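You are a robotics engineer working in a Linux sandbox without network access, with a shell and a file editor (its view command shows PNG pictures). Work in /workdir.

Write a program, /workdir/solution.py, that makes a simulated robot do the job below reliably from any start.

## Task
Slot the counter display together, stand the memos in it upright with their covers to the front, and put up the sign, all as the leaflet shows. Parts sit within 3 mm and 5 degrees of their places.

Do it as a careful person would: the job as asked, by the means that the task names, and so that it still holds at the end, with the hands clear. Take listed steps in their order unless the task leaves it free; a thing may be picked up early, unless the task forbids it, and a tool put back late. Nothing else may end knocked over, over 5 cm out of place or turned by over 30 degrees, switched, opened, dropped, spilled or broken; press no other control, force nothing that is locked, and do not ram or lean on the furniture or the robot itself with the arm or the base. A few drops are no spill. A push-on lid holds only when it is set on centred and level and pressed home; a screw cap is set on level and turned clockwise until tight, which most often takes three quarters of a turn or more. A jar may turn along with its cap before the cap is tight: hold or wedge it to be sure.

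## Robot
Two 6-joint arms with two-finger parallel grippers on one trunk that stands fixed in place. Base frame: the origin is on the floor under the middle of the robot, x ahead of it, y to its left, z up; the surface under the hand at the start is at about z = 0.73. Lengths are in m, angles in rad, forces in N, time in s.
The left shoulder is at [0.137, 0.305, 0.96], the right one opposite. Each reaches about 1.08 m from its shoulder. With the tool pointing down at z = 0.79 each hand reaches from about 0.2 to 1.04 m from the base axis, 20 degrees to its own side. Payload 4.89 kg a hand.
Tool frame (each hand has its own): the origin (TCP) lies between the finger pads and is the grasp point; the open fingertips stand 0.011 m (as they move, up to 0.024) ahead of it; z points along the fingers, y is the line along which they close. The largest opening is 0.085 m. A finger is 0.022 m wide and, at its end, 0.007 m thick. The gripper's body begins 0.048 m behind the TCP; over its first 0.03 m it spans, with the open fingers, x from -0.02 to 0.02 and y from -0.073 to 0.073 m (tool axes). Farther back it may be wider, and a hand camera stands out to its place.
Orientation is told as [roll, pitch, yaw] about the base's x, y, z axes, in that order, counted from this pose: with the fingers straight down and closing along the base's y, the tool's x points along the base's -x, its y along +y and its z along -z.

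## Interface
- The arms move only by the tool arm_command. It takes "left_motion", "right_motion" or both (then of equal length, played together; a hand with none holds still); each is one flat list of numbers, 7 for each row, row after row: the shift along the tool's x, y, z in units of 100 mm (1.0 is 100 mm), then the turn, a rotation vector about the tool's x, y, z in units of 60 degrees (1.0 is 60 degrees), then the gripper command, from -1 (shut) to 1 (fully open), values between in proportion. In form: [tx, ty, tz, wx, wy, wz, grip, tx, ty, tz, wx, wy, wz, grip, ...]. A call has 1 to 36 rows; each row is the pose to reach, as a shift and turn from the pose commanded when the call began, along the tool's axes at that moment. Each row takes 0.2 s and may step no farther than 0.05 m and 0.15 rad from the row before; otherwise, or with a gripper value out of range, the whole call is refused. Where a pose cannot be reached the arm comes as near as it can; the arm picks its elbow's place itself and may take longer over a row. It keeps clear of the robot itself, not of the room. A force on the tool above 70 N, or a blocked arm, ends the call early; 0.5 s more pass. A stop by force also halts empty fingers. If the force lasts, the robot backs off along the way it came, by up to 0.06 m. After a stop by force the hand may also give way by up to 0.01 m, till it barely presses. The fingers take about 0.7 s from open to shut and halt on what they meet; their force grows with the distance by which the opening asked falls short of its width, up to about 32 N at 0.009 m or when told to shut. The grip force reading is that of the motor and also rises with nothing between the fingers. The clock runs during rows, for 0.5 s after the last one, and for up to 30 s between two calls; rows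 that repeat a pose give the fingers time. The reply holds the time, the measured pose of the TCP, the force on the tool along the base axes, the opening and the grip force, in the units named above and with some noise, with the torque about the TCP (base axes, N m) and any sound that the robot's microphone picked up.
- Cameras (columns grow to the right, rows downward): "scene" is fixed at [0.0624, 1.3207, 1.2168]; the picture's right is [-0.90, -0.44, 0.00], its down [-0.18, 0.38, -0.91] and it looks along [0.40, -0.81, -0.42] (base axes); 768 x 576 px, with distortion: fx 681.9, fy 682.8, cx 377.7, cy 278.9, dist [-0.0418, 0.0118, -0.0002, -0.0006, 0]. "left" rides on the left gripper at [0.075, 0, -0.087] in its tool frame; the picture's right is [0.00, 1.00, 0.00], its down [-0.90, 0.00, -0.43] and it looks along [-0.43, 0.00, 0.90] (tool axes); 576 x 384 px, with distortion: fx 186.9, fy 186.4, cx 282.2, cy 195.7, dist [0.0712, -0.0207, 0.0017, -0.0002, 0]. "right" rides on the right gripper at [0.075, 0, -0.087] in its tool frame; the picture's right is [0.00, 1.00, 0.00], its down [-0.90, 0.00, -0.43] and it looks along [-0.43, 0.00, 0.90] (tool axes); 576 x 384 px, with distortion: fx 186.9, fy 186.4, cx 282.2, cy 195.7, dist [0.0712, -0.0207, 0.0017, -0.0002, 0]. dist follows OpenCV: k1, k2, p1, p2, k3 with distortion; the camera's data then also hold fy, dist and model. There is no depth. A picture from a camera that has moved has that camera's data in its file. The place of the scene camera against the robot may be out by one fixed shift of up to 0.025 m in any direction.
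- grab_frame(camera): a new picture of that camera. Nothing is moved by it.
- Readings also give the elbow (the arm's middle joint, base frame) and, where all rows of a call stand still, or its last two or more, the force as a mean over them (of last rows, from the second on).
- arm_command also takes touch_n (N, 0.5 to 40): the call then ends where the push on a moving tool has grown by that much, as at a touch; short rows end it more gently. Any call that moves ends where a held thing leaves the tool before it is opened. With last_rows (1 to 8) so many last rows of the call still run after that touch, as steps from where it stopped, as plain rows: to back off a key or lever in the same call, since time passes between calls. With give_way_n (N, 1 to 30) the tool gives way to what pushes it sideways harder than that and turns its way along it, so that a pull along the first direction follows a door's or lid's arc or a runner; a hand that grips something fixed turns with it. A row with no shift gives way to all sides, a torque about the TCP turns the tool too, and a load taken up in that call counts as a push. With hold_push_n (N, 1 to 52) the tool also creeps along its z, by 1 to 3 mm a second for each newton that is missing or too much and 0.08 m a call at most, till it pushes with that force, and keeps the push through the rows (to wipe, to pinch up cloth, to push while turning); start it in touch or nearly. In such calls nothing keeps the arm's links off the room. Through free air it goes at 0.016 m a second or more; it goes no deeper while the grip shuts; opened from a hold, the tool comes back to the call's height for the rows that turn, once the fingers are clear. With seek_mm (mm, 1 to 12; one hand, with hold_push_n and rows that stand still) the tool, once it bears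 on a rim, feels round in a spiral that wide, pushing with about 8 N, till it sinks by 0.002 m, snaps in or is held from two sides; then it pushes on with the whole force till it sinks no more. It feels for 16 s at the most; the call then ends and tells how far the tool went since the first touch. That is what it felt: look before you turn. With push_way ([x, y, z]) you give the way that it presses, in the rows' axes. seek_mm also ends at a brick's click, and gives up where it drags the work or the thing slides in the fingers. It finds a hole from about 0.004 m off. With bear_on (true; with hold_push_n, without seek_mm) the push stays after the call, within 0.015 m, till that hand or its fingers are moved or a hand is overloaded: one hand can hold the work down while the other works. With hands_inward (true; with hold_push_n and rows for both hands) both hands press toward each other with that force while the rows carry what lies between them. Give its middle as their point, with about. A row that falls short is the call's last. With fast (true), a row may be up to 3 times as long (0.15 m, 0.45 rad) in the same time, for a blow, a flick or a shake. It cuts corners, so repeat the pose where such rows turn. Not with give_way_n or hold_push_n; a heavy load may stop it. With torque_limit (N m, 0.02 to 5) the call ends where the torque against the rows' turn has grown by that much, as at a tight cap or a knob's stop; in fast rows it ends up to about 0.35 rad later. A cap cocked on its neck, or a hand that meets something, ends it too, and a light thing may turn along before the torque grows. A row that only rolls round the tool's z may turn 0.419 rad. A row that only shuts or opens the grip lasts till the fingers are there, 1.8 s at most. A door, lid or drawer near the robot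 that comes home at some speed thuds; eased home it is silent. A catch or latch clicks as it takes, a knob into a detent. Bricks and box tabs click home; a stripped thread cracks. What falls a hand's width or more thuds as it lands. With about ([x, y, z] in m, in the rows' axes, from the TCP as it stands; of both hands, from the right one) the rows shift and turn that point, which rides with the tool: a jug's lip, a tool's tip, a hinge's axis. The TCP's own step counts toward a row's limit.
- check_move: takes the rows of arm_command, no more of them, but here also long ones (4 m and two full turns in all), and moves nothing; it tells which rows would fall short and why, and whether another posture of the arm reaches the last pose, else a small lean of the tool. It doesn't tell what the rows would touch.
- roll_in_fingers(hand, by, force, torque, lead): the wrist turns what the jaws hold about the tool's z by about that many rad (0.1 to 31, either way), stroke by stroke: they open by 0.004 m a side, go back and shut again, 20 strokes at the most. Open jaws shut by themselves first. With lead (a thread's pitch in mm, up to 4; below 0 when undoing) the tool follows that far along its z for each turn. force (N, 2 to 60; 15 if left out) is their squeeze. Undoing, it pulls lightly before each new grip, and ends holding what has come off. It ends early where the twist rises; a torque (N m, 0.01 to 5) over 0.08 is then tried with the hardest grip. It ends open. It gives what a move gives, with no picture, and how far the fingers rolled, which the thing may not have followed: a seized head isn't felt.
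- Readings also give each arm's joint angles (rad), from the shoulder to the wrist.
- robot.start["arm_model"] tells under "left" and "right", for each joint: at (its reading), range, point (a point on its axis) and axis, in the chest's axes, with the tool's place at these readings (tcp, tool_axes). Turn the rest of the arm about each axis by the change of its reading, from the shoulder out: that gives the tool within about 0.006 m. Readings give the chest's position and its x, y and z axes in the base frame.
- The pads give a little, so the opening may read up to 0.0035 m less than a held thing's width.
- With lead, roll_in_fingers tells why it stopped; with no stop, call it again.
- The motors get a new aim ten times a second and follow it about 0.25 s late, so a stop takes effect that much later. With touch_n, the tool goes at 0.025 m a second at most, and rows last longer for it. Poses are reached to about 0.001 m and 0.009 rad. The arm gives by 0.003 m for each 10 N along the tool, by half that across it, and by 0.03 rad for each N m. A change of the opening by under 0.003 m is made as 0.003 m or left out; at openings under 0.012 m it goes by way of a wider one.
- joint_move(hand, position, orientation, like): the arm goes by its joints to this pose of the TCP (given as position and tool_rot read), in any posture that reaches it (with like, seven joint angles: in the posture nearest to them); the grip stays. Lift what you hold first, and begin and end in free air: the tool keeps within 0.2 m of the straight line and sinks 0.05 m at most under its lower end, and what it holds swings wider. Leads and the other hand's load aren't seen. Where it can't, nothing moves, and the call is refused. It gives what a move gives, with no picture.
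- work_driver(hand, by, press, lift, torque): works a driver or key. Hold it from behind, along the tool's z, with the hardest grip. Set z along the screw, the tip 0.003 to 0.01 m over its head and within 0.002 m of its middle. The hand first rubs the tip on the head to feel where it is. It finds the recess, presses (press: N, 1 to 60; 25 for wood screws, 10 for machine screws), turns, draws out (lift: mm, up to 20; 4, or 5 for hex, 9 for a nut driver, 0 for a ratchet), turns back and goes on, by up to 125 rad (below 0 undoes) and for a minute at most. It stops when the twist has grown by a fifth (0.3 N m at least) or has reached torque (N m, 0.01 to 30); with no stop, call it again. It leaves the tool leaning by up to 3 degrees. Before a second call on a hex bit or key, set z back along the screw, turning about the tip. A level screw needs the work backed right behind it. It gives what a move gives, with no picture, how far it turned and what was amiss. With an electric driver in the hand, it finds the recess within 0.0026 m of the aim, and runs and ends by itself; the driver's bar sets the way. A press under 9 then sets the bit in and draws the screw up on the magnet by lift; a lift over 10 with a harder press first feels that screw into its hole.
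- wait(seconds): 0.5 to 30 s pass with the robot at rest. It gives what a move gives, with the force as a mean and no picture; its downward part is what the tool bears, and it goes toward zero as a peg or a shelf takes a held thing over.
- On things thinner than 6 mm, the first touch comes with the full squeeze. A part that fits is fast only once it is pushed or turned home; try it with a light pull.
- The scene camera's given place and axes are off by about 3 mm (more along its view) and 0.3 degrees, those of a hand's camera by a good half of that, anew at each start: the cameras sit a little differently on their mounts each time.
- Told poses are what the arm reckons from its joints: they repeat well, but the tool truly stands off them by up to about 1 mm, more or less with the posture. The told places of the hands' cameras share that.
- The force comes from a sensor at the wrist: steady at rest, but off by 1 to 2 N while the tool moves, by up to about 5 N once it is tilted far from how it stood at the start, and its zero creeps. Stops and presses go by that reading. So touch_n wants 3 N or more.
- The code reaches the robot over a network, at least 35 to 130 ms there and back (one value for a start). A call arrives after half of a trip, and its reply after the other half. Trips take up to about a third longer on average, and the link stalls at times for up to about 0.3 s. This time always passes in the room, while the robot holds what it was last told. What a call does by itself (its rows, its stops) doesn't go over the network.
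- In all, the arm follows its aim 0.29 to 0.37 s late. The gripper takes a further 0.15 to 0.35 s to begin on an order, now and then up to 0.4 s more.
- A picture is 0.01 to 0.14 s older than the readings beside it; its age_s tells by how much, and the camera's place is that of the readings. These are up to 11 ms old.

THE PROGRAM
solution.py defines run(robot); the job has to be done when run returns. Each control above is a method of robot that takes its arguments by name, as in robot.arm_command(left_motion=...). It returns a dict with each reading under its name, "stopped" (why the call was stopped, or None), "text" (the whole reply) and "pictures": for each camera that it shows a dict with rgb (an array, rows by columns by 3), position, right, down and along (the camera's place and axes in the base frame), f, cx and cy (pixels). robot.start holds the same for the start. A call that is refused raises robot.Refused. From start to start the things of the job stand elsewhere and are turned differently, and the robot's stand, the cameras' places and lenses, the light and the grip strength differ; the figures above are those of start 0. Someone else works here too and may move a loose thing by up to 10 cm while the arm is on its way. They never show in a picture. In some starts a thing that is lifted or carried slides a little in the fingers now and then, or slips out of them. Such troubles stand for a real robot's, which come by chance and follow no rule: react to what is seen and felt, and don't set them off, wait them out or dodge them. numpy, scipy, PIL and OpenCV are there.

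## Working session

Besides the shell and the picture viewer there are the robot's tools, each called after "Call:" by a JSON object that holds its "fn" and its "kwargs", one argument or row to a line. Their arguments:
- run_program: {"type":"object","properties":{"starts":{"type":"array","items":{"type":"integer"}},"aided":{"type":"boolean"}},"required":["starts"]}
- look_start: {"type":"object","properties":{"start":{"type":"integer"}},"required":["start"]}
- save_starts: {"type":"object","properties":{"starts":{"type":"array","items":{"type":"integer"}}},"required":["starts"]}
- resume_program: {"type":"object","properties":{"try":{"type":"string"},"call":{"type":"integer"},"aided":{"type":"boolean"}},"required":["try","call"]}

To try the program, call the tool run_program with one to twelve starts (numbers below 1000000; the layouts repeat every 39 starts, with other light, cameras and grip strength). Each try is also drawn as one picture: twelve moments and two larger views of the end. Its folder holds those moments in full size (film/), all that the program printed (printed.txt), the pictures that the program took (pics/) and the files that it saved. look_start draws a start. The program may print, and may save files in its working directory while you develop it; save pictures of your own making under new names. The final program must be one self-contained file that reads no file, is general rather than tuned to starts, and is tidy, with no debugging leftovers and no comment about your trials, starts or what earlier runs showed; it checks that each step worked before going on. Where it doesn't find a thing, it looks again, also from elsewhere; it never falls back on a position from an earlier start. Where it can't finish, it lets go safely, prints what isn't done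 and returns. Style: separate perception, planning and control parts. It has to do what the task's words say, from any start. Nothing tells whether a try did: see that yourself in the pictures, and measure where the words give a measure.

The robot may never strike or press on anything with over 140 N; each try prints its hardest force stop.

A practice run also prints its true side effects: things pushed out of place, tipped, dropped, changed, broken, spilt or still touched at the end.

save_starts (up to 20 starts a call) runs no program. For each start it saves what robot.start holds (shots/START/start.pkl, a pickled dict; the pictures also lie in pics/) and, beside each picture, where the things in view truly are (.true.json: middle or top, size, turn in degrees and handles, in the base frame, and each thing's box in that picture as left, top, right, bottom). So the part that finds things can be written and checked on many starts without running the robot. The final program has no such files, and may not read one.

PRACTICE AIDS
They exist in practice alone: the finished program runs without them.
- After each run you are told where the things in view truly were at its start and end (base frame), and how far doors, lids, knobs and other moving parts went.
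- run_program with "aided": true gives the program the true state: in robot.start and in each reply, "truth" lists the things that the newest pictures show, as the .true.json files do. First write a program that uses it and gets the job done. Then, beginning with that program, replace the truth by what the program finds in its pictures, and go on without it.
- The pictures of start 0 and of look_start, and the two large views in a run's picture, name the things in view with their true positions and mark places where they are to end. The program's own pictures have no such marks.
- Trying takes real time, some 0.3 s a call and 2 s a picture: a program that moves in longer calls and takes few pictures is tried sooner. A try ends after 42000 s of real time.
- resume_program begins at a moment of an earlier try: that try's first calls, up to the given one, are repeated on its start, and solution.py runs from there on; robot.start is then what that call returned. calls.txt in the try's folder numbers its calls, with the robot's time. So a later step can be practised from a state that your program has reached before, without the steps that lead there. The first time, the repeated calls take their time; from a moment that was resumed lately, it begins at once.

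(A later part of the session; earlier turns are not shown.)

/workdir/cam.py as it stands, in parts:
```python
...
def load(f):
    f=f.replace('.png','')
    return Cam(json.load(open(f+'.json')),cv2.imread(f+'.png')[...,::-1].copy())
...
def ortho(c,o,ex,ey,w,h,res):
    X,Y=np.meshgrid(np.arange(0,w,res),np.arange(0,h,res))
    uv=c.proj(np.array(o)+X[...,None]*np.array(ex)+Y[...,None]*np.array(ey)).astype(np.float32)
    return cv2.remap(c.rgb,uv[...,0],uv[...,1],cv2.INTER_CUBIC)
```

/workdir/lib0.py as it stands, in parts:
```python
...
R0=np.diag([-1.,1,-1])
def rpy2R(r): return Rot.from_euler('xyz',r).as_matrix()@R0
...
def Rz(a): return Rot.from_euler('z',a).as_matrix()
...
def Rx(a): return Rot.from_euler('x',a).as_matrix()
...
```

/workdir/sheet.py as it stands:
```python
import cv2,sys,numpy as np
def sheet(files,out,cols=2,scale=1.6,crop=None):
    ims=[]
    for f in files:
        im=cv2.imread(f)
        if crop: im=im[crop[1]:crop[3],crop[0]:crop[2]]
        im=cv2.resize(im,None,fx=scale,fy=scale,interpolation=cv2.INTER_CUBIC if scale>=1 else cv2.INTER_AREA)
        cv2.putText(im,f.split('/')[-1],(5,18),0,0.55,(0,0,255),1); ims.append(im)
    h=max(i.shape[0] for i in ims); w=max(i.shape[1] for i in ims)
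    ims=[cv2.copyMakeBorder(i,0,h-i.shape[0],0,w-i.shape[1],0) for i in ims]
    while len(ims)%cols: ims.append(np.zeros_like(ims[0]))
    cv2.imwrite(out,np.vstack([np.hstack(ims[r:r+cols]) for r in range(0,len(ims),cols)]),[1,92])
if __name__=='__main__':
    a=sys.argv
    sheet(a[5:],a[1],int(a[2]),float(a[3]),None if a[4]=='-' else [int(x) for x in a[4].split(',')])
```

Call:
{"fn": "run_program", "kwargs": {
  "starts": [10],
  "aided": true
}}

```text
start 10: the program ran to its end; ended at 105 s after 76 calls; force stops 0; side effects: none; picture: runs/005_start10/film.png
truly, at the start (base frame, m): display base middle [0.516, 0.52, 0.766], turned -121.0 degrees; slotted upright middle [0.327, 0.602, 0.789], turned -87.0 degrees; slotted upright middle [0.329, 0.562, 0.789], turned -87.0 degrees; slotted upright middle [0.331, 0.522, 0.789], turned -87.0 degrees; slotted upright middle [0.333, 0.482, 0.789], turned -87.0 degrees; name rail middle [0.519, 0.791, 0.756], turned -12.0 degrees; slotted rail middle [0.526, 0.826, 0.756], turned -12.0 degrees; slotted rail middle [0.534, 0.861, 0.756], turned -12.0 degrees; slotted rail middle [0.542, 0.896, 0.756], turned -12.0 degrees; pocket memo middle [0.539, 0.273, 0.799], turned -100.0 degrees; pocket memo middle [0.404, 0.148, 0.799], turned -101.0 degrees; pocket memo middle [0.457, 0.287, 0.799], turned -100.0 degrees; pocket memo middle [0.486, 0.132, 0.799], turned -101.0 degrees; pocket memo middle [0.415, 0.294, 0.799], turned -100.0 degrees; pocket memo middle [0.581, 0.265, 0.799], turned -100.0 degrees; pocket memo middle [0.445, 0.14, 0.799], turned -101.0 degrees
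truly, at the end (base frame, m): display base middle [0.516, 0.52, 0.766], turned -121.0 degrees; slotted upright middle [0.328, 0.605, 0.789], turned -87.0 degrees; slotted upright middle [0.329, 0.563, 0.789], turned -87.0 degrees; slotted upright middle [0.331, 0.523, 0.789], turned -87.0 degrees; slotted upright middle [0.333, 0.483, 0.789], turned -87.0 degrees; name rail middle [0.519, 0.791, 0.756], turned -12.0 degrees; slotted rail middle [0.527, 0.826, 0.756], turned -12.0 degrees; slotted rail middle [0.534, 0.862, 0.756], turned -12.0 degrees; slotted rail middle [0.542, 0.897, 0.756], turned -12.0 degrees; pocket memo middle [0.539, 0.273, 0.799], turned -100.0 degrees; pocket memo middle [0.404, 0.148, 0.799], turned -101.0 degrees; pocket memo middle [0.457, 0.287, 0.799], turned -100.0 degrees; pocket memo middle [0.486, 0.132, 0.799], turned -101.0 degrees; pocket memo middle [0.415, 0.295, 0.799], turned -100.0 degrees; pocket memo middle [0.581, 0.265, 0.799], turned -100.0 degrees; pocket memo middle [0.445, 0.14, 0.799], turned -101.0 degrees
0.004
[0.0, 0.1, -0.9]
[0.2587, 1.1731, 1.2435] [0.258189 1.173041 1.24223 ] [-0.1, 0.3, 1.0]
STOP stopped in row 10 (left hand): the force on the tool changed by as much as was asked; the commanded pose now lies on the row's line, as far along as the tool got
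[0.3479, 0.6031, 0.8375] [0.347 0.603 0.835]
0.004
[0.5, -0.3, -1.5]
[0.2855, 1.0814, 1.1406] [0.28383 1.08217 1.1408 ] [-1.4, -0.1, 0.3]
[0.5189, 0.7909, 0.7771] [0.519 0.791 0.777]
0.008
[-0.4, 0.4, -0.6]
[0.2667, 1.1486, 1.2418] [0.265182 1.148258 1.24184 ] [-0.8, 1.2, 0.1]
STOP stopped in row 11 (left hand): the force on the tool changed by as much as was asked; the commanded pose now lies on the row's line, as far along as the tool got
[0.4155, 0.2942, 0.8645] [0.415 0.294 0.858]
0.0
[-0.4, -0.5, -1.4]
[0.3848, 0.3462, 1.0017] [0.265182 1.148258 1.24184 ] [0.3, -0.3, 0.8]
[0.385, 0.3442, 1.002] [0.3357 0.4415 0.86  ]
```

```bash
cd /workdir; P=runs/005_start10/pics; ls $P/*.png | xargs -n1 basename | tr '\n' ' '; python3 sheet.py v/a.jpg 2 1.25 - $(ls $P/*scene.png | tail -4)
```

```text
000_left.png 000_right.png 000_scene.png 003_left.png 007_left.png 010_left.png 015_scene.png 026_left.png 030_left.png 033_left.png 038_scene.png 049_left.png 053_left.png 056_left.png 061_scene.png 072_left.png 076_left.png 079_left.png 084_scene.png 
```

View /workdir/v/a.jpg

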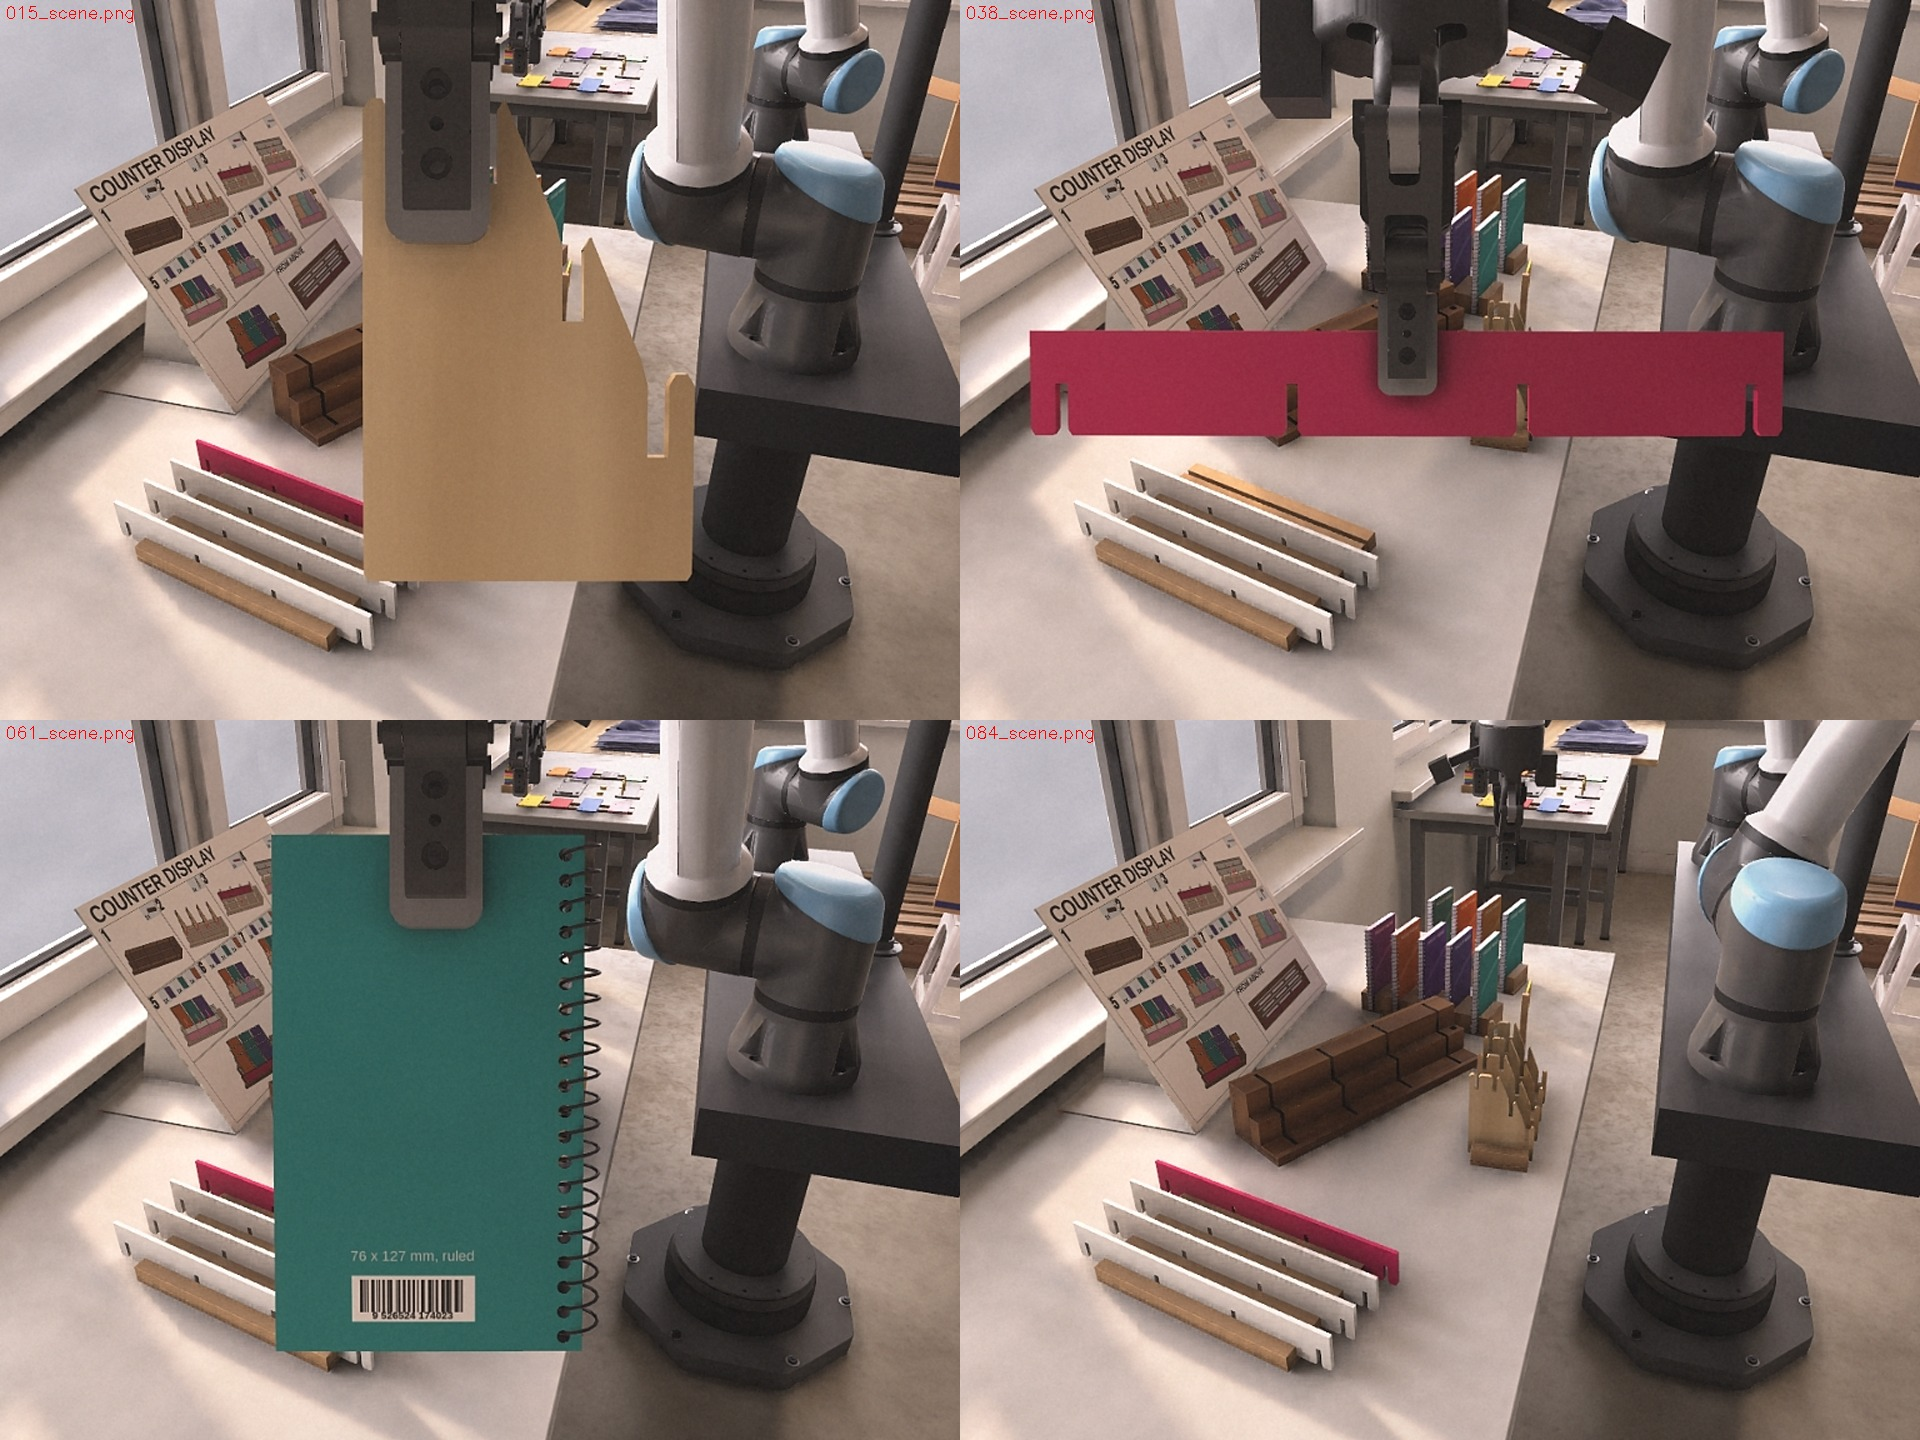

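```bash
cd /workdir; cat > meas.py <<'E'
from cam import *
from lib0 import *
def grid(im,x0,y0,res,step=0.005,flipy=True):
    im=im[...,::-1].copy(); h,w=im.shape[:2]; ov=im.copy()
    for k in range(int(np.ceil(x0/step)),int((x0+w*res)/step)+1):
        x=int(round((k*step-x0)/res)); cv2.line(ov,(x,0),(x,h),(0,255,255),1); 
        if k%2==0: cv2.putText(im,f'{k*step*1000:.0f}',(x+2,12),0,0.45,(0,0,255),1); cv2.putText(ov,f'{k*step*1000:.0f}',(x+2,12),0,0.45,(0,0,255),1)
    for k in range(int(np.ceil((y0-h*res)/step)),int(y0/step)+1):
        y=int(round((y0-k*step)/res)); cv2.line(ov,(0,y),(w,y),(0,255,255),1)
        if k%2==0: cv2.putText(im,f'{k*step*1000:.0f}',(2,y-2),0,0.45,(0,0,255),1); cv2.putText(ov,f'{k*step*1000:.0f}',(2,y-2),0,0.45,(0,0,255),1)
    return cv2.addWeighted(im,0.75,ov,0.25,0)
def rect(c,obj,img,x0,x1,y0,y1,res):
    ok,r,t=cv2.solvePnP(np.c_[np.array(obj,float),np.zeros(len(obj))],np.array(img,float),c.K,c.k)
    X,Y=np.meshgrid(np.arange(x0,x1,res),np.arange(y1,y0,-res))
    uv=cv2.projectPoints(np.stack([X,Y,0*X],-1).reshape(-1,3),r,t,c.K,c.k)[0].reshape(X.shape+(2,)).astype(np.float32)
    print(t.ravel(), cv2.projectPoints(np.c_[np.array(obj,float),np.zeros(len(obj))],r,t,c.K,c.k)[0][:,0]-img)
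    return grid(cv2.remap(c.rgb,uv[...,0],uv[...,1],cv2.INTER_CUBIC),x0,y1,res)
if __name__=='__main__':
    c=load('runs/005_start10/pics/015_scene')
    al=c.M[2]; yawc=np.arctan2(al[1],al[0])+np.pi/2; Rs=Rz(yawc)@Rx(0.5)@R0
    p=np.array([0.2587, 1.1731, 1.2435])
    print(Rs[:,1]@al)
    res=0.0001
    im=ortho(c,p-Rs[:,1]*0.002*np.sign(Rs[:,1]@al)-Rs[:,0]*0.025-Rs[:,2]*0.015,Rs[:,0],Rs[:,2],0.09,0.125,res)
    cv2.imwrite('v/a.png',grid(im,-0.025,0.015,res))
    c=load('runs/005_start10/pics/038_scene'); p=np.array([0.2855, 1.0814, 1.1406]); res=0.00017
    im=ortho(c,p-Rs[:,1]*0.002*np.sign(Rs[:,1]@al)-Rs[:,0]*0.155-Rs[:,2]*0.13,Rs[:,0],Rs[:,2],0.31,0.18,res)
    cv2.imwrite('v/b.png',grid(im,-0.155,0.13,res))
E
python3 meas.py
```

```text
-0.9992523752662209
```

View /workdir/v/a.png

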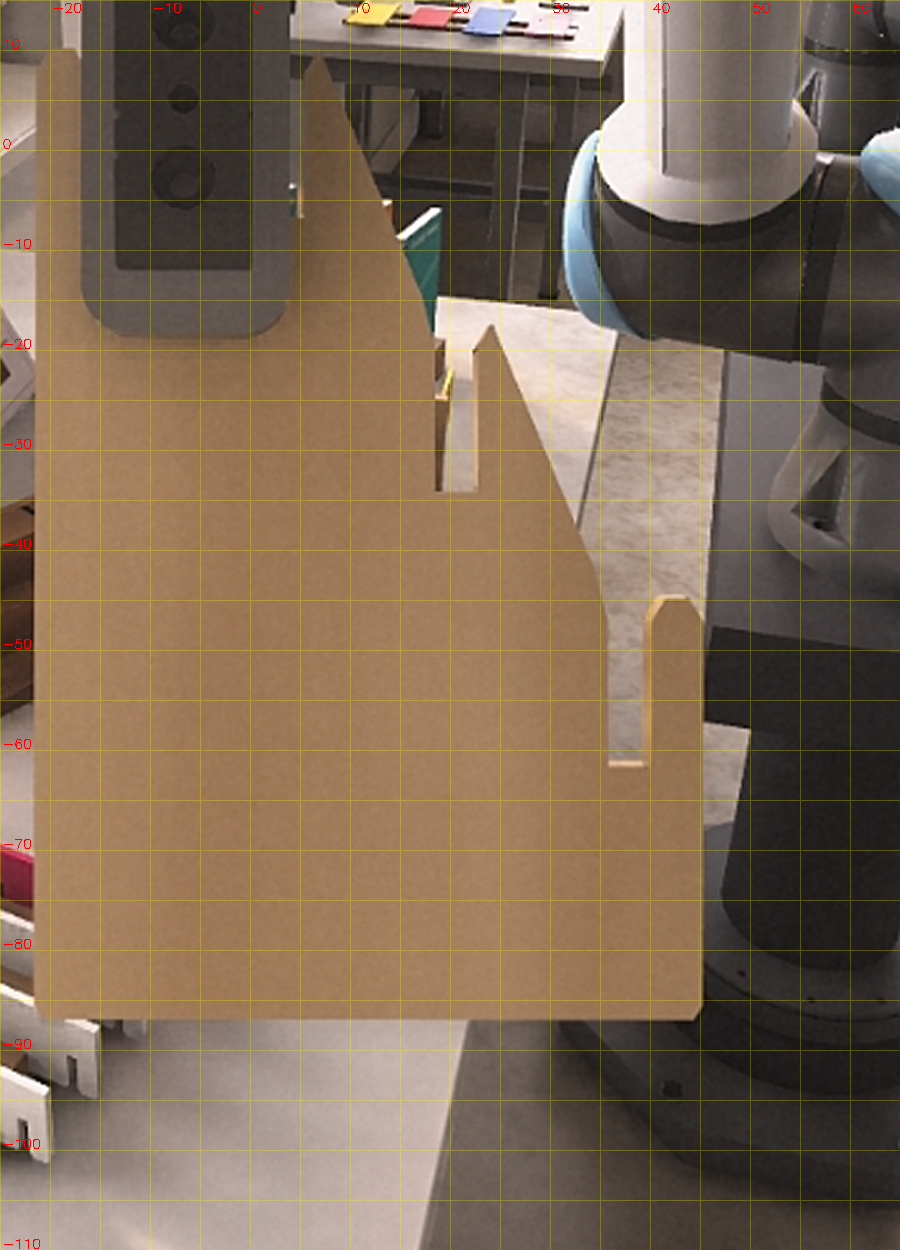

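View /workdir/v/b.png

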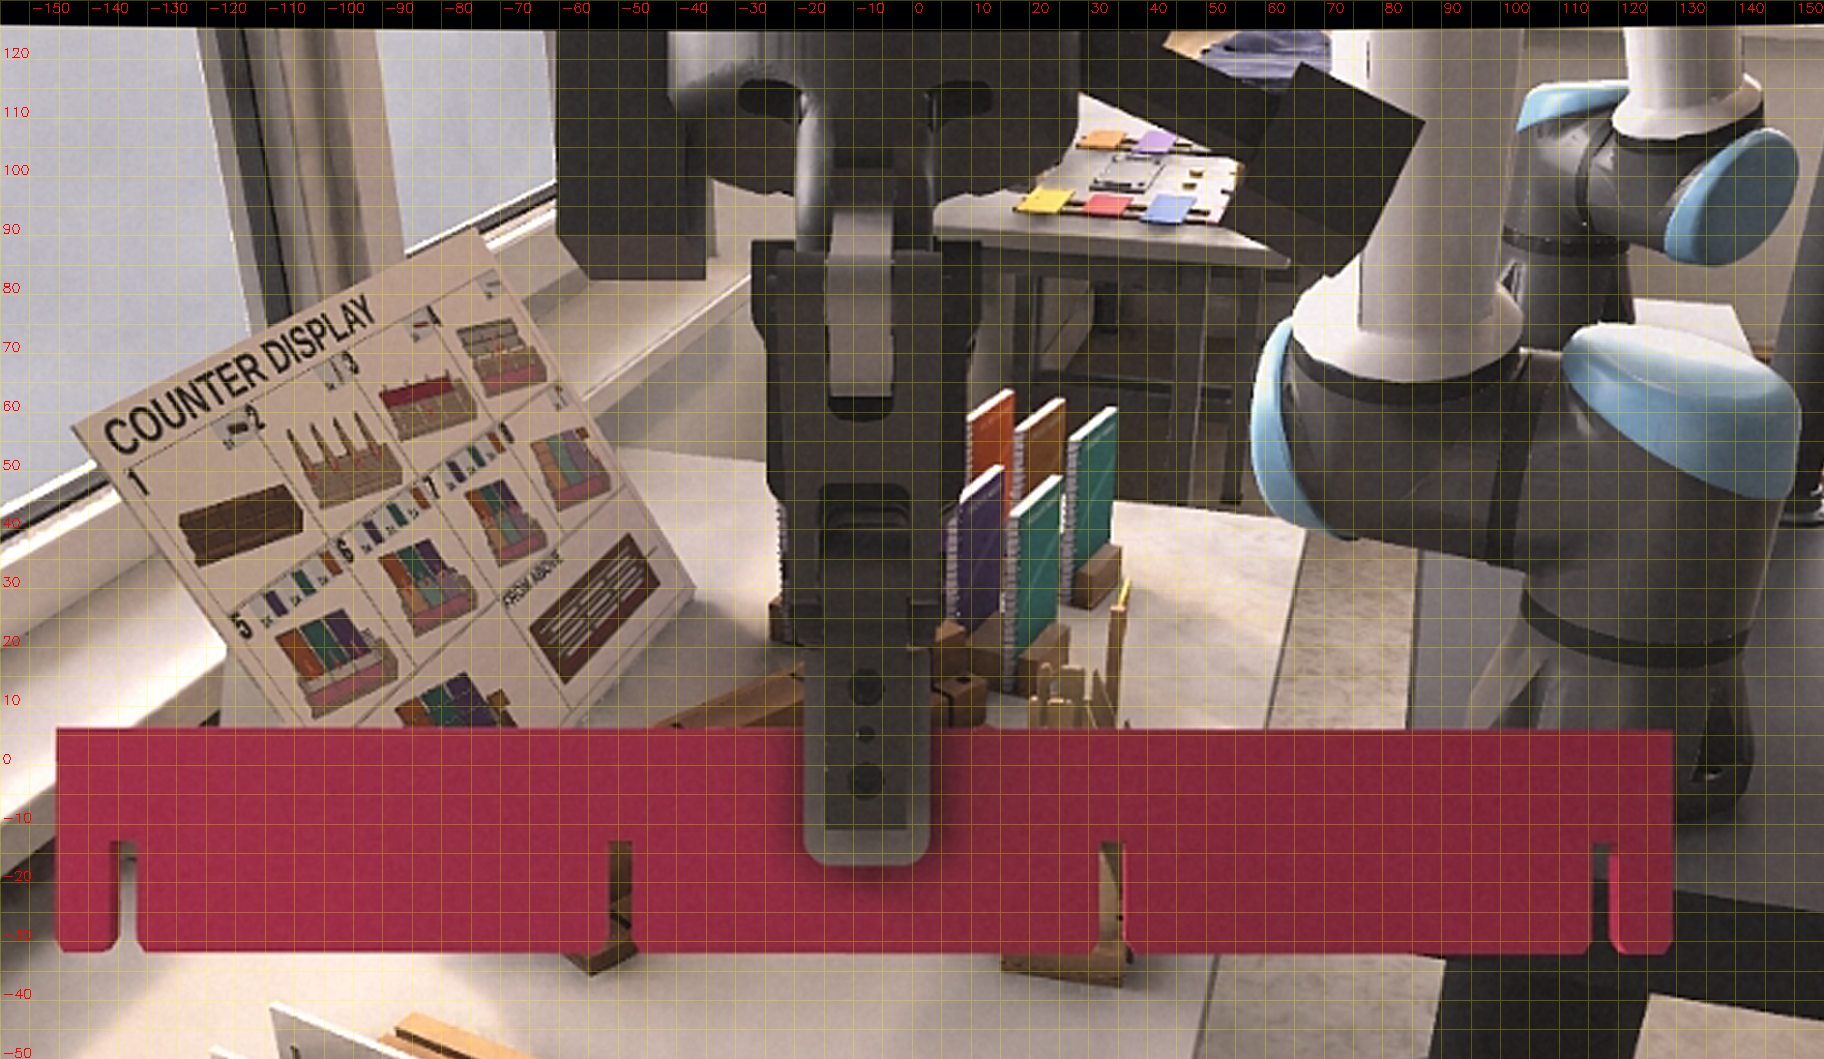

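```bash
cd /workdir
mkdir -p src; cat > src/kin.py <<'E'
import numpy as np
from scipy.spatial.transform import Rotation

UP = np.array([0.0, 0.0, 1.0])
FINGERS_DOWN = np.diag([-1.0, 1.0, -1.0])

def unit(v):
    v = np.asarray(v, float)
    return v / np.maximum(np.linalg.norm(v, axis=-1, keepdims=True), 1e-12)

def wrap(a):
    return (a + np.pi) % (2 * np.pi) - np.pi

def pose(p=(0, 0, 0), turn=(0, 0, 0)):
    T = np.eye(4)
    turn = np.asarray(turn, float)
    T[:3, :3] = turn if turn.ndim == 2 else Rotation.from_rotvec(turn).as_matrix()
    T[:3, 3] = p
    return T

inv = np.linalg.inv

class Arm:
    JOINTS = [0, 1, 3, 4, 5, 6]
    def __init__(self, model, chest):
        point = np.array(model["point"])[self.JOINTS] + chest
        axis = unit(np.array(model["axis"])[self.JOINTS])
        tcp = np.array(model["tcp"]) + chest
        tool = pose(tcp, np.array(model["tool_axes"]).T)
        self.limits = np.array(model["range"])[self.JOINTS]
        self.foot = point[0]
        side = axis[1]
        ahead = np.cross(side, UP)
        def in_plane(v):
            return np.linalg.norm(v - side * (v @ side))
        self.upper = in_plane(point[2] - point[1])
        self.fore = in_plane(point[3] - point[2])
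        self.hand = (tcp - point[4]) @ tool[:3, 2]
        wrist = tcp - self.hand * tool[:3, 2]
        self.link = in_plane(wrist - point[3])
        self.offset = (wrist - self.foot) @ side
        link = unit(np.cross(tool[:3, 2], side))
        self.signs = np.sign([axis[0] @ UP, 1, axis[2] @ side, axis[3] @ side, axis[4] @ link, axis[5] @ tool[:3, 2]])
        self.zero = np.array(model["at"])[self.JOINTS] - self.signs * self._angles(tool)
        print(self.upper,self.fore,self.hand,self.link,self.offset,self.signs,self.zero)

    def _angles(self, T):
        along = T[..., :3, 2]
        wrist = T[..., :3, 3] - self.hand * along - self.foot
        radius = np.hypot(wrist[..., 0], wrist[..., 1])
        with np.errstate(invalid="ignore"):
            swing = np.arctan2(wrist[..., 1], wrist[..., 0]) - np.arcsin(self.offset / radius)
            ahead = np.stack([np.cos(swing), np.sin(swing), 0 * swing], -1)
            side = np.cross(UP, ahead)
            link = unit(np.cross(along, side))
            end = wrist - self.link * link
            r, h = (end * ahead).sum(-1), end[..., 2]
            elbow = np.arccos((r * r + h * h - self.upper ** 2 - self.fore ** 2) / (2 * self.upper * self.fore))
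        shoulder = np.arctan2(r, h) - np.arctan2(self.fore * np.sin(elbow), self.upper + self.fore * np.cos(elbow))
        pitch = np.arctan2((link * ahead).sum(-1), link[..., 2]) - shoulder - elbow
        lean = np.arctan2((along * side).sum(-1), (along * np.cross(side, link)).sum(-1))
        roll = np.arctan2(-(T[..., :3, 0] * np.cross(along, link)).sum(-1), -(T[..., :3, 0] * link).sum(-1))
        return np.stack([swing, shoulder, elbow, pitch, lean, roll], -1)

    def joints(self, T):
        middle = self.limits.mean(1)
        return middle + wrap(self.zero + self.signs * self._angles(T) - middle)

    def frames(self, q):
        swing, shoulder, elbow, pitch, lean, roll = np.moveaxis((q - self.zero) * self.signs, -1, 0)[..., None]
        ahead = np.concatenate([np.cos(swing), np.sin(swing), 0 * swing], -1)
        side = np.cross(UP, ahead)
        def way(a):
            return np.sin(a) * ahead + np.cos(a) * UP
        link = way(shoulder + elbow + pitch)
        along = np.cos(lean) * np.cross(side, link) + np.sin(lean) * side
        x = -np.cos(roll) * link - np.sin(roll) * np.cross(along, link)
        bend = self.foot + self.upper * way(shoulder)
        end = bend + self.fore * way(shoulder + elbow)
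        across = self.offset * side
        wrist = end + across + self.link * link
        T = np.zeros(q.shape[:-1] + (4, 4))
        T[..., :3, :] = np.stack([x, np.cross(along, x), along, wrist + self.hand * along], -1)
        T[..., 3, 3] = 1
        chain = np.stack([self.foot + across, bend + across, bend, end, end + across, wrist], -2)
        return T, chain
E
python3 - <<'E'
import sys; sys.path.insert(0,'src')
from kin import *
import pickle
from lib0 import rpy2R
s=pickle.load(open('shots/10/start.pkl','rb'))
L=Arm(s['arm_model']['left'],np.array(s['chest position'])); R=Arm(s['arm_model']['right'],np.array(s['chest position']))
np.set_printoptions(precision=3,suppress=True)
for a,p,r,q in ((L,[0.3417, 0.6032, 0.8599],[-0.004, 0.0, 0.054],[-0.988, -0.162, 0.0, 2.519, 2.353, 1.569, -0.934]),(R,[0.5503, 0.2508, 1.0497],[1.571, -0.005, 0.005],[0.51, 0.944, 0.0, 1.349, 3.864, 0.504, 1.566])):
    T=pose(p,rpy2R(r)); j=a.joints(T); print(j,q); print(np.abs(a.frames(j)[0]-T).max(), a.frames(j)[1][1:3])
E
```

```text
0.42503067279216655 0.39205021815528335 0.24202019 0.09995452299745065 -0.13406104150491124 [-1.  1.  1. -1.  1. -1.] [ 9.11030248e-06 -1.15544363e-04 -1.09888504e-04  1.57059712e+00
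  1.57079674e+00 -2.07337710e-05]
0.42501525162698933 0.391992082623517 0.2419985 0.09999304470211402 0.13397927716873967 [ 1.  1.  1. -1. -1.  1.] [-8.83046109e-05 -8.49429365e-05 -1.20629396e-04  1.57061579e+00
  1.57076062e+00 -1.18313486e-04]
[-0.989 -0.163  2.518  2.353  1.568 -0.935] [-0.988, -0.162, 0.0, 2.519, 2.353, 1.569, -0.934]
7.7021722333370235e-16 [[0.134 0.289 1.379]
 [0.022 0.363 1.379]]
[0.51  0.944 1.349 3.865 0.505 1.566] [0.51, 0.944, 0.0, 1.349, 3.864, 0.504, 1.566]
4.440892098500626e-16 [[ 0.295 -0.135  1.209]
 [ 0.361 -0.252  1.209]]
```

```bash
cd /workdir; sed -i '/print(self.upper/d' src/kin.py; cat > lib1.py <<'E'
Rot=Rotation
R0=FINGERS_DOWN
def rpy2R(r): return Rot.from_euler('xyz',r).as_matrix()@R0
def Rz(a): return Rot.from_euler('z',a).as_matrix()
def Ry(a): return Rot.from_euler('y',a).as_matrix()
def Rx(a): return Rot.from_euler('x',a).as_matrix()
def G(w): return w/0.085*2-1
class A:
    def __init__(s,robot):
        s.r=robot; s.last=robot.start; s.g={'left':1,'right':1}
        s.arm={h:Arm(robot.start['arm_model'][h],np.array(robot.start['chest position'])) for h in s.g}
    def T(s,h): return pose(s.last[h+'_position'],rpy2R(s.last[h+'_tool_rot']))
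    def rows(s,h,Ts,g=None,**kw):
        if g is None: g=s.g[h]
        s.g[h]=g
        base=s.T(h)
        for k in range(0,len(Ts),36):
            rows=[]
            for T in Ts[k:k+36]:
                D=inv(base)@T; rows+=list(D[:3,3]*10)+list(Rot.from_matrix(D[:3,:3]).as_rotvec()/np.radians(60))+[g]
            base=T
            s.last=s.r.arm_command(**{h+'_motion':[float(x) for x in rows]},**kw)
            if s.last['stopped']: print('STOP',s.last['stopped']); break
        return s.last
    def line(s,h,p,R,g=None,step=0.04,hold=0,**kw):
        T0=s.T(h); d=np.array(p)-T0[:3,3]; w=Rot.from_matrix(R@T0[:3,:3].T).as_rotvec()
        n=max(1,int(np.ceil(max(np.linalg.norm(d)/step,np.linalg.norm(w)/0.14))))
        return s.rows(h,[pose(T0[:3,3]+d*i/n,Rot.from_rotvec(w*i/n).as_matrix()@T0[:3,:3]) for i in list(range(1,n+1))+[n]*hold],g,**kw)
    def jm(s,h,p,R,g=None):
        a=s.arm[h]; q0=a.joints(s.T(h)); q1=a.joints(pose(p,R)); assert np.isfinite(q1).all()
        n=1
        while True:
            Ts=a.frames(q0+(q1-q0)*np.linspace(0,1,n+1)[:,None])[0]
            D=inv(Ts[:-1])@Ts[1:]
            if np.linalg.norm(D[:,:3,3],axis=1).max()<0.045 and Rot.from_matrix(D[:,:3,:3]).magnitude().max()<0.14: break
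            n+=1
        return s.rows(h,list(Ts[1:]),g)
E
cat src/kin.py lib1.py > solution.py; cat >> solution.py <<'E'
def run(robot):
    a=A(robot); h='left'
    np.set_printoptions(precision=4,suppress=True)
    def go(p,R,g=None,**k): return a.line(h,p,R,g,**k)
    def jm(p,R,g=None): return a.jm(h,p,R,g)
    def pic(c=h): robot.grab_frame(camera=c)
    sc=robot.start['pictures']['scene']; C=np.array(sc['position']); al=np.array(sc['along'])
    yawc=np.arctan2(al[1],al[0])+np.pi/2
    # racks
    for (x,y,z) in ((0.33,0.52,0.95),(0.53,0.84,0.92),(0.49,0.28,0.97)):
        for yaw in (-1.5,0,1.5):
            R=Rz(yaw)@R0
            jm(np.array([x,y,z])+R[:,0]*0.03,R); pic()
    R=Rz(np.radians(93))@R0; p=np.array([0.3357,0.4415,0.868])
    jm(p+[0,0,0.1],R,G(0.026)); go(p,R); pic(); go(p,R,-1,hold=3); print(a.last['left_grip_width']); pic()
    go(p+[0,0,0.04],R,step=0.01); go(p+[0,0,0.2],R); pic()
    Rs=Rz(yawc)@Rx(0.5)@R0
    jm([0.35,0.8,1.1],Rs); jm(C+al*0.22+[0,0,0.06],Rs); print(a.T(h)); pic('scene')
    jm([0.35,0.8,1.1],Rs); jm(p+[0,0,0.1],R); go(p+[0,0,0.04],R); go(p,R,step=0.003,touch_n=5); print(a.T(h)[:3,3]-p); pic()
    go(a.T(h)[:3,3],R,G(0.026),hold=2); go(p+[0,0,0.2],R)
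    Rs=Rz(yawc)@Rx(0.5)@R0@Rz(np.pi/2)
    jm([0.35,0.8,1.1],Rs); jm(C+al*0.26+[0,0,-0.04],Rs); print(a.T(h))
    for w in (0.085,0.04,0.02,0.012,0.008,0.0):
        a.rows(h,[a.T(h)]*2,G(w)); print(w,a.last['left_grip_width'],a.last['clock'],a.T(h)[:3,3]); pic('scene')
    jm([0.35,0.8,1.1],R0); jm([0.5,0.5,0.95],R0)
    T=pose([0.5,0.5,0.95],R0)
    def err(): D=inv(T)@a.T(h); return np.r_[D[:3,3],Rot.from_matrix(D[:3,:3]).as_rotvec()]*1000
    for k in range(4): print('e',err()); a.rows(h,[T])
    for k in range(3): a.last=robot.wait(seconds=0.5); print('w',err(),a.last['left_force'])
    for d in (0.0003,0.0003,0.0003,-0.0003,-0.0003,-0.0003):
        T=T@pose([0,d,0]); a.rows(h,[a.T(h)@pose([0,d,0])]); print('d',d,err())
    for d in (0.003,0.003,0.003,-0.003,-0.003,-0.003):
        T=T@pose(turn=[d,0,0]); a.rows(h,[a.T(h)@pose(turn=[d,0,0])]); print('r',d,err())
    for k in range(5):
        T=T@pose([0,0,0.02]); a.rows(h,[a.T(h)@pose([0,0,0.002*i]) for i in range(1,11)]); print('z',err(),a.last['left_force'])
E
```

```text
(no output)
```

Call:
{"fn": "run_program", "kwargs": {
  "starts": [10],
  "aided": true
}}

```text
start 10: the program ran to its end; ended at 113 s after 76 calls; force stops 0; side effects: none; picture: runs/006_start10/film.png
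truly, at the start (base frame, m): display base middle [0.516, 0.52, 0.766], turned -121.0 degrees; slotted upright middle [0.327, 0.602, 0.789], turned -87.0 degrees; slotted upright middle [0.329, 0.562, 0.789], turned -87.0 degrees; slotted upright middle [0.331, 0.522, 0.789], turned -87.0 degrees; slotted upright middle [0.333, 0.482, 0.789], turned -87.0 degrees; name rail middle [0.519, 0.791, 0.756], turned -12.0 degrees; slotted rail middle [0.526, 0.826, 0.756], turned -12.0 degrees; slotted rail middle [0.534, 0.861, 0.756], turned -12.0 degrees; slotted rail middle [0.542, 0.896, 0.756], turned -12.0 degrees; pocket memo middle [0.539, 0.273, 0.799], turned -100.0 degrees; pocket memo middle [0.404, 0.148, 0.799], turned -101.0 degrees; pocket memo middle [0.457, 0.287, 0.799], turned -100.0 degrees; pocket memo middle [0.486, 0.132, 0.799], turned -101.0 degrees; pocket memo middle [0.415, 0.294, 0.799], turned -100.0 degrees; pocket memo middle [0.581, 0.265, 0.799], turned -100.0 degrees; pocket memo middle [0.445, 0.14, 0.799], turned -101.0 degrees
truly, at the end (base frame, m): display base middle [0.516, 0.52, 0.766], turned -121.0 degrees; slotted upright middle [0.328, 0.6, 0.789], turned -84.0 degrees; slotted upright middle [0.332, 0.56, 0.789], turned -84.0 degrees; slotted upright middle [0.335, 0.523, 0.789], turned -84.0 degrees; slotted upright middle [0.341, 0.478, 0.789], turned -84.0 degrees; name rail middle [0.519, 0.791, 0.756], turned -12.0 degrees; slotted rail middle [0.526, 0.826, 0.756], turned -12.0 degrees; slotted rail middle [0.534, 0.861, 0.756], turned -12.0 degrees; slotted rail middle [0.542, 0.896, 0.756], turned -12.0 degrees; pocket memo middle [0.539, 0.273, 0.799], turned -100.0 degrees; pocket memo middle [0.404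, 0.148, 0.799], turned -101.0 degrees; pocket memo middle [0.457, 0.287, 0.799], turned -100.0 degrees; pocket memo middle [0.486, 0.132, 0.799], turned -101.0 degrees; pocket memo middle [0.415, 0.294, 0.799], turned -100.0 degrees; pocket memo middle [0.581, 0.265, 0.799], turned -100.0 degrees; pocket memo middle [0.445, 0.14, 0.799], turned -101.0 degrees
0.008
[[-0.9622 -0.2399 -0.1292  0.2655]
 [-0.2725  0.8436  0.4626  1.1478]
 [-0.002   0.4803 -0.8771  1.2418]
 [ 0.      0.      0.      1.    ]]
STOP stopped in row 12 (left hand): the force on the tool changed by as much as was asked; the commanded pose now lies on the row's line, as far along as the tool got
[0.0001 0.0003 0.0131]
[[-0.2443  0.9611 -0.129   0.2736]
 [ 0.8469  0.2762  0.4544  1.1149]
 [ 0.4724  0.0018 -0.8814  1.1199]
 [ 0.      0.      0.      1.    ]]
0.085 0.0851 68.3 [0.2737 1.1143 1.1206]
0.04 0.0401 70.1 [0.2737 1.1143 1.1206]
0.02 0.0199 71.7 [0.2737 1.1143 1.1206]
0.012 0.012 73.3 [0.2737 1.1143 1.1206]
0.008 0.0076 74.5 [0.2737 1.1143 1.1206]
0.0 0.0 75.9 [0.2737 1.1143 1.1206]
e [ 0.5   -0.7   -0.8   -2.006  3.997  3.004]
e [-0.2     0.5    -0.1     5.0135 -8.9925  3.0225]
e [-0.4   -0.1   -0.1    0.005  2.    -5.   ]
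e [ 0.6   -0.7   -0.2   -0.004  2.     4.   ]
w [-0.1    0.8   -0.3    0.005  2.    -5.   ] [-1.1, -0.1, 0.0]
w [-0.1    0.8   -0.3    0.005  2.    -5.   ] [-1.0, -0.1, -0.2]
w [-0.1    0.8   -0.3    0.005  2.    -5.   ] [-0.7, -0.2, 0.2]
d 0.0003 [-0.1    0.5   -0.3    0.005  2.    -5.   ]
d 0.0003 [-0.1    0.2   -0.3    0.005  2.    -5.   ]
d 0.0003 [ 0.2    0.9   -0.2    0.005  2.    -5.   ]
d -0.0003 [ 0.2    1.2   -0.2    0.005  2.    -5.   ]
d -0.0003 [-0.4    0.6   -0.3    0.005  2.    -5.   ]
d -0.0003 [-0.4    0.9   -0.3    0.005  2.    -5.   ]
r 0.003 [-0.4     0.8991 -0.3027 -2.995   1.9925 -5.003 ]
r 0.003 [-0.4     0.8982 -0.3054 -5.995   1.985  -5.006 ]
r 0.003 [-0.3     0.9964 -0.409   0.     -0.045  -4.9998]
r -0.003 [-0.4     0.9976 -0.406   2.995  -2.0374 -4.9849]
r -0.003 [-0.4     1.0988 -0.4033 -2.995   1.9925 -5.003 ]
r -0.003 [-0.4    0.9   -0.3    0.005  2.    -5.   ]
z [-0.4    1.     0.5    0.005  2.    -5.   ] [-0.4, -0.1, -0.3]
z [ 0.     0.8    0.4    0.005  2.    -5.   ] [0.0, -0.2, -0.5]
z [ 0.     0.8    0.2    0.005  2.    -5.   ] [0.1, 0.1, -0.5]
z [ 0.1    0.7    0.3    0.005  2.    -5.   ] [-0.2, -0.1, -0.2]
z [ 0.     0.9   -0.1    0.005  2.    -5.   ] [0.5, -0.2, 0.2]
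```

```bash
cd /workdir; cat src/kin.py lib1.py > solution.py; cat >> solution.py <<'E'
import pickle
def run(robot):
    a=A(robot); h='left'
    cmd=[a.T(h)]; log=[]
    def to(Ts,tag):
        rows=[]
        for T in Ts:
            D=inv(cmd[0])@T; rows+=list(D[:3,3]*10)+list(Rot.from_matrix(D[:3,:3]).as_rotvec()/np.radians(60))+[1]
        a.last=robot.arm_command(left_motion=[float(x) for x in rows]); cmd[0]=Ts[-1]
        log.append((tag,Ts[-1],a.T(h),a.last['left_joint angles']))
    T0=a.T(h)
    for ax in range(6):
        for k in list(range(1,13))+list(range(11,-1,-1)):
            v=np.zeros(6); v[ax]=k*(0.00025 if ax<3 else 0.002)
            to([T0@pose(v[:3],v[3:])],f'ramp{ax}')
    rng=np.random.default_rng(0)
    for k in range(40):
        T=T0@pose(rng.uniform(-.003,.003,3),rng.uniform(-.02,.02,3))
        to([T@pose([0,0,-0.01]),T],'rand')
    for k in range(40):
        T=T0@pose(rng.uniform(-.003,.003,3),rng.uniform(-.02,.02,3))
        to([T@pose([0,0.003,-0.01],[0.03,0.03,0.03]),T],'rand2')
    pickle.dump(log,open('log.pkl','wb'))
    print(a.last['text'])
    print(robot.check_move(left_motion=[0,0,0,0,0,0,1]))
E
P=runs/006_start10/pics; python3 sheet.py v/a.jpg 2 1.2 - $(ls $P/*scene.png | sed -n '2p;3p;6p;8p')
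```

```text
(no output)
```

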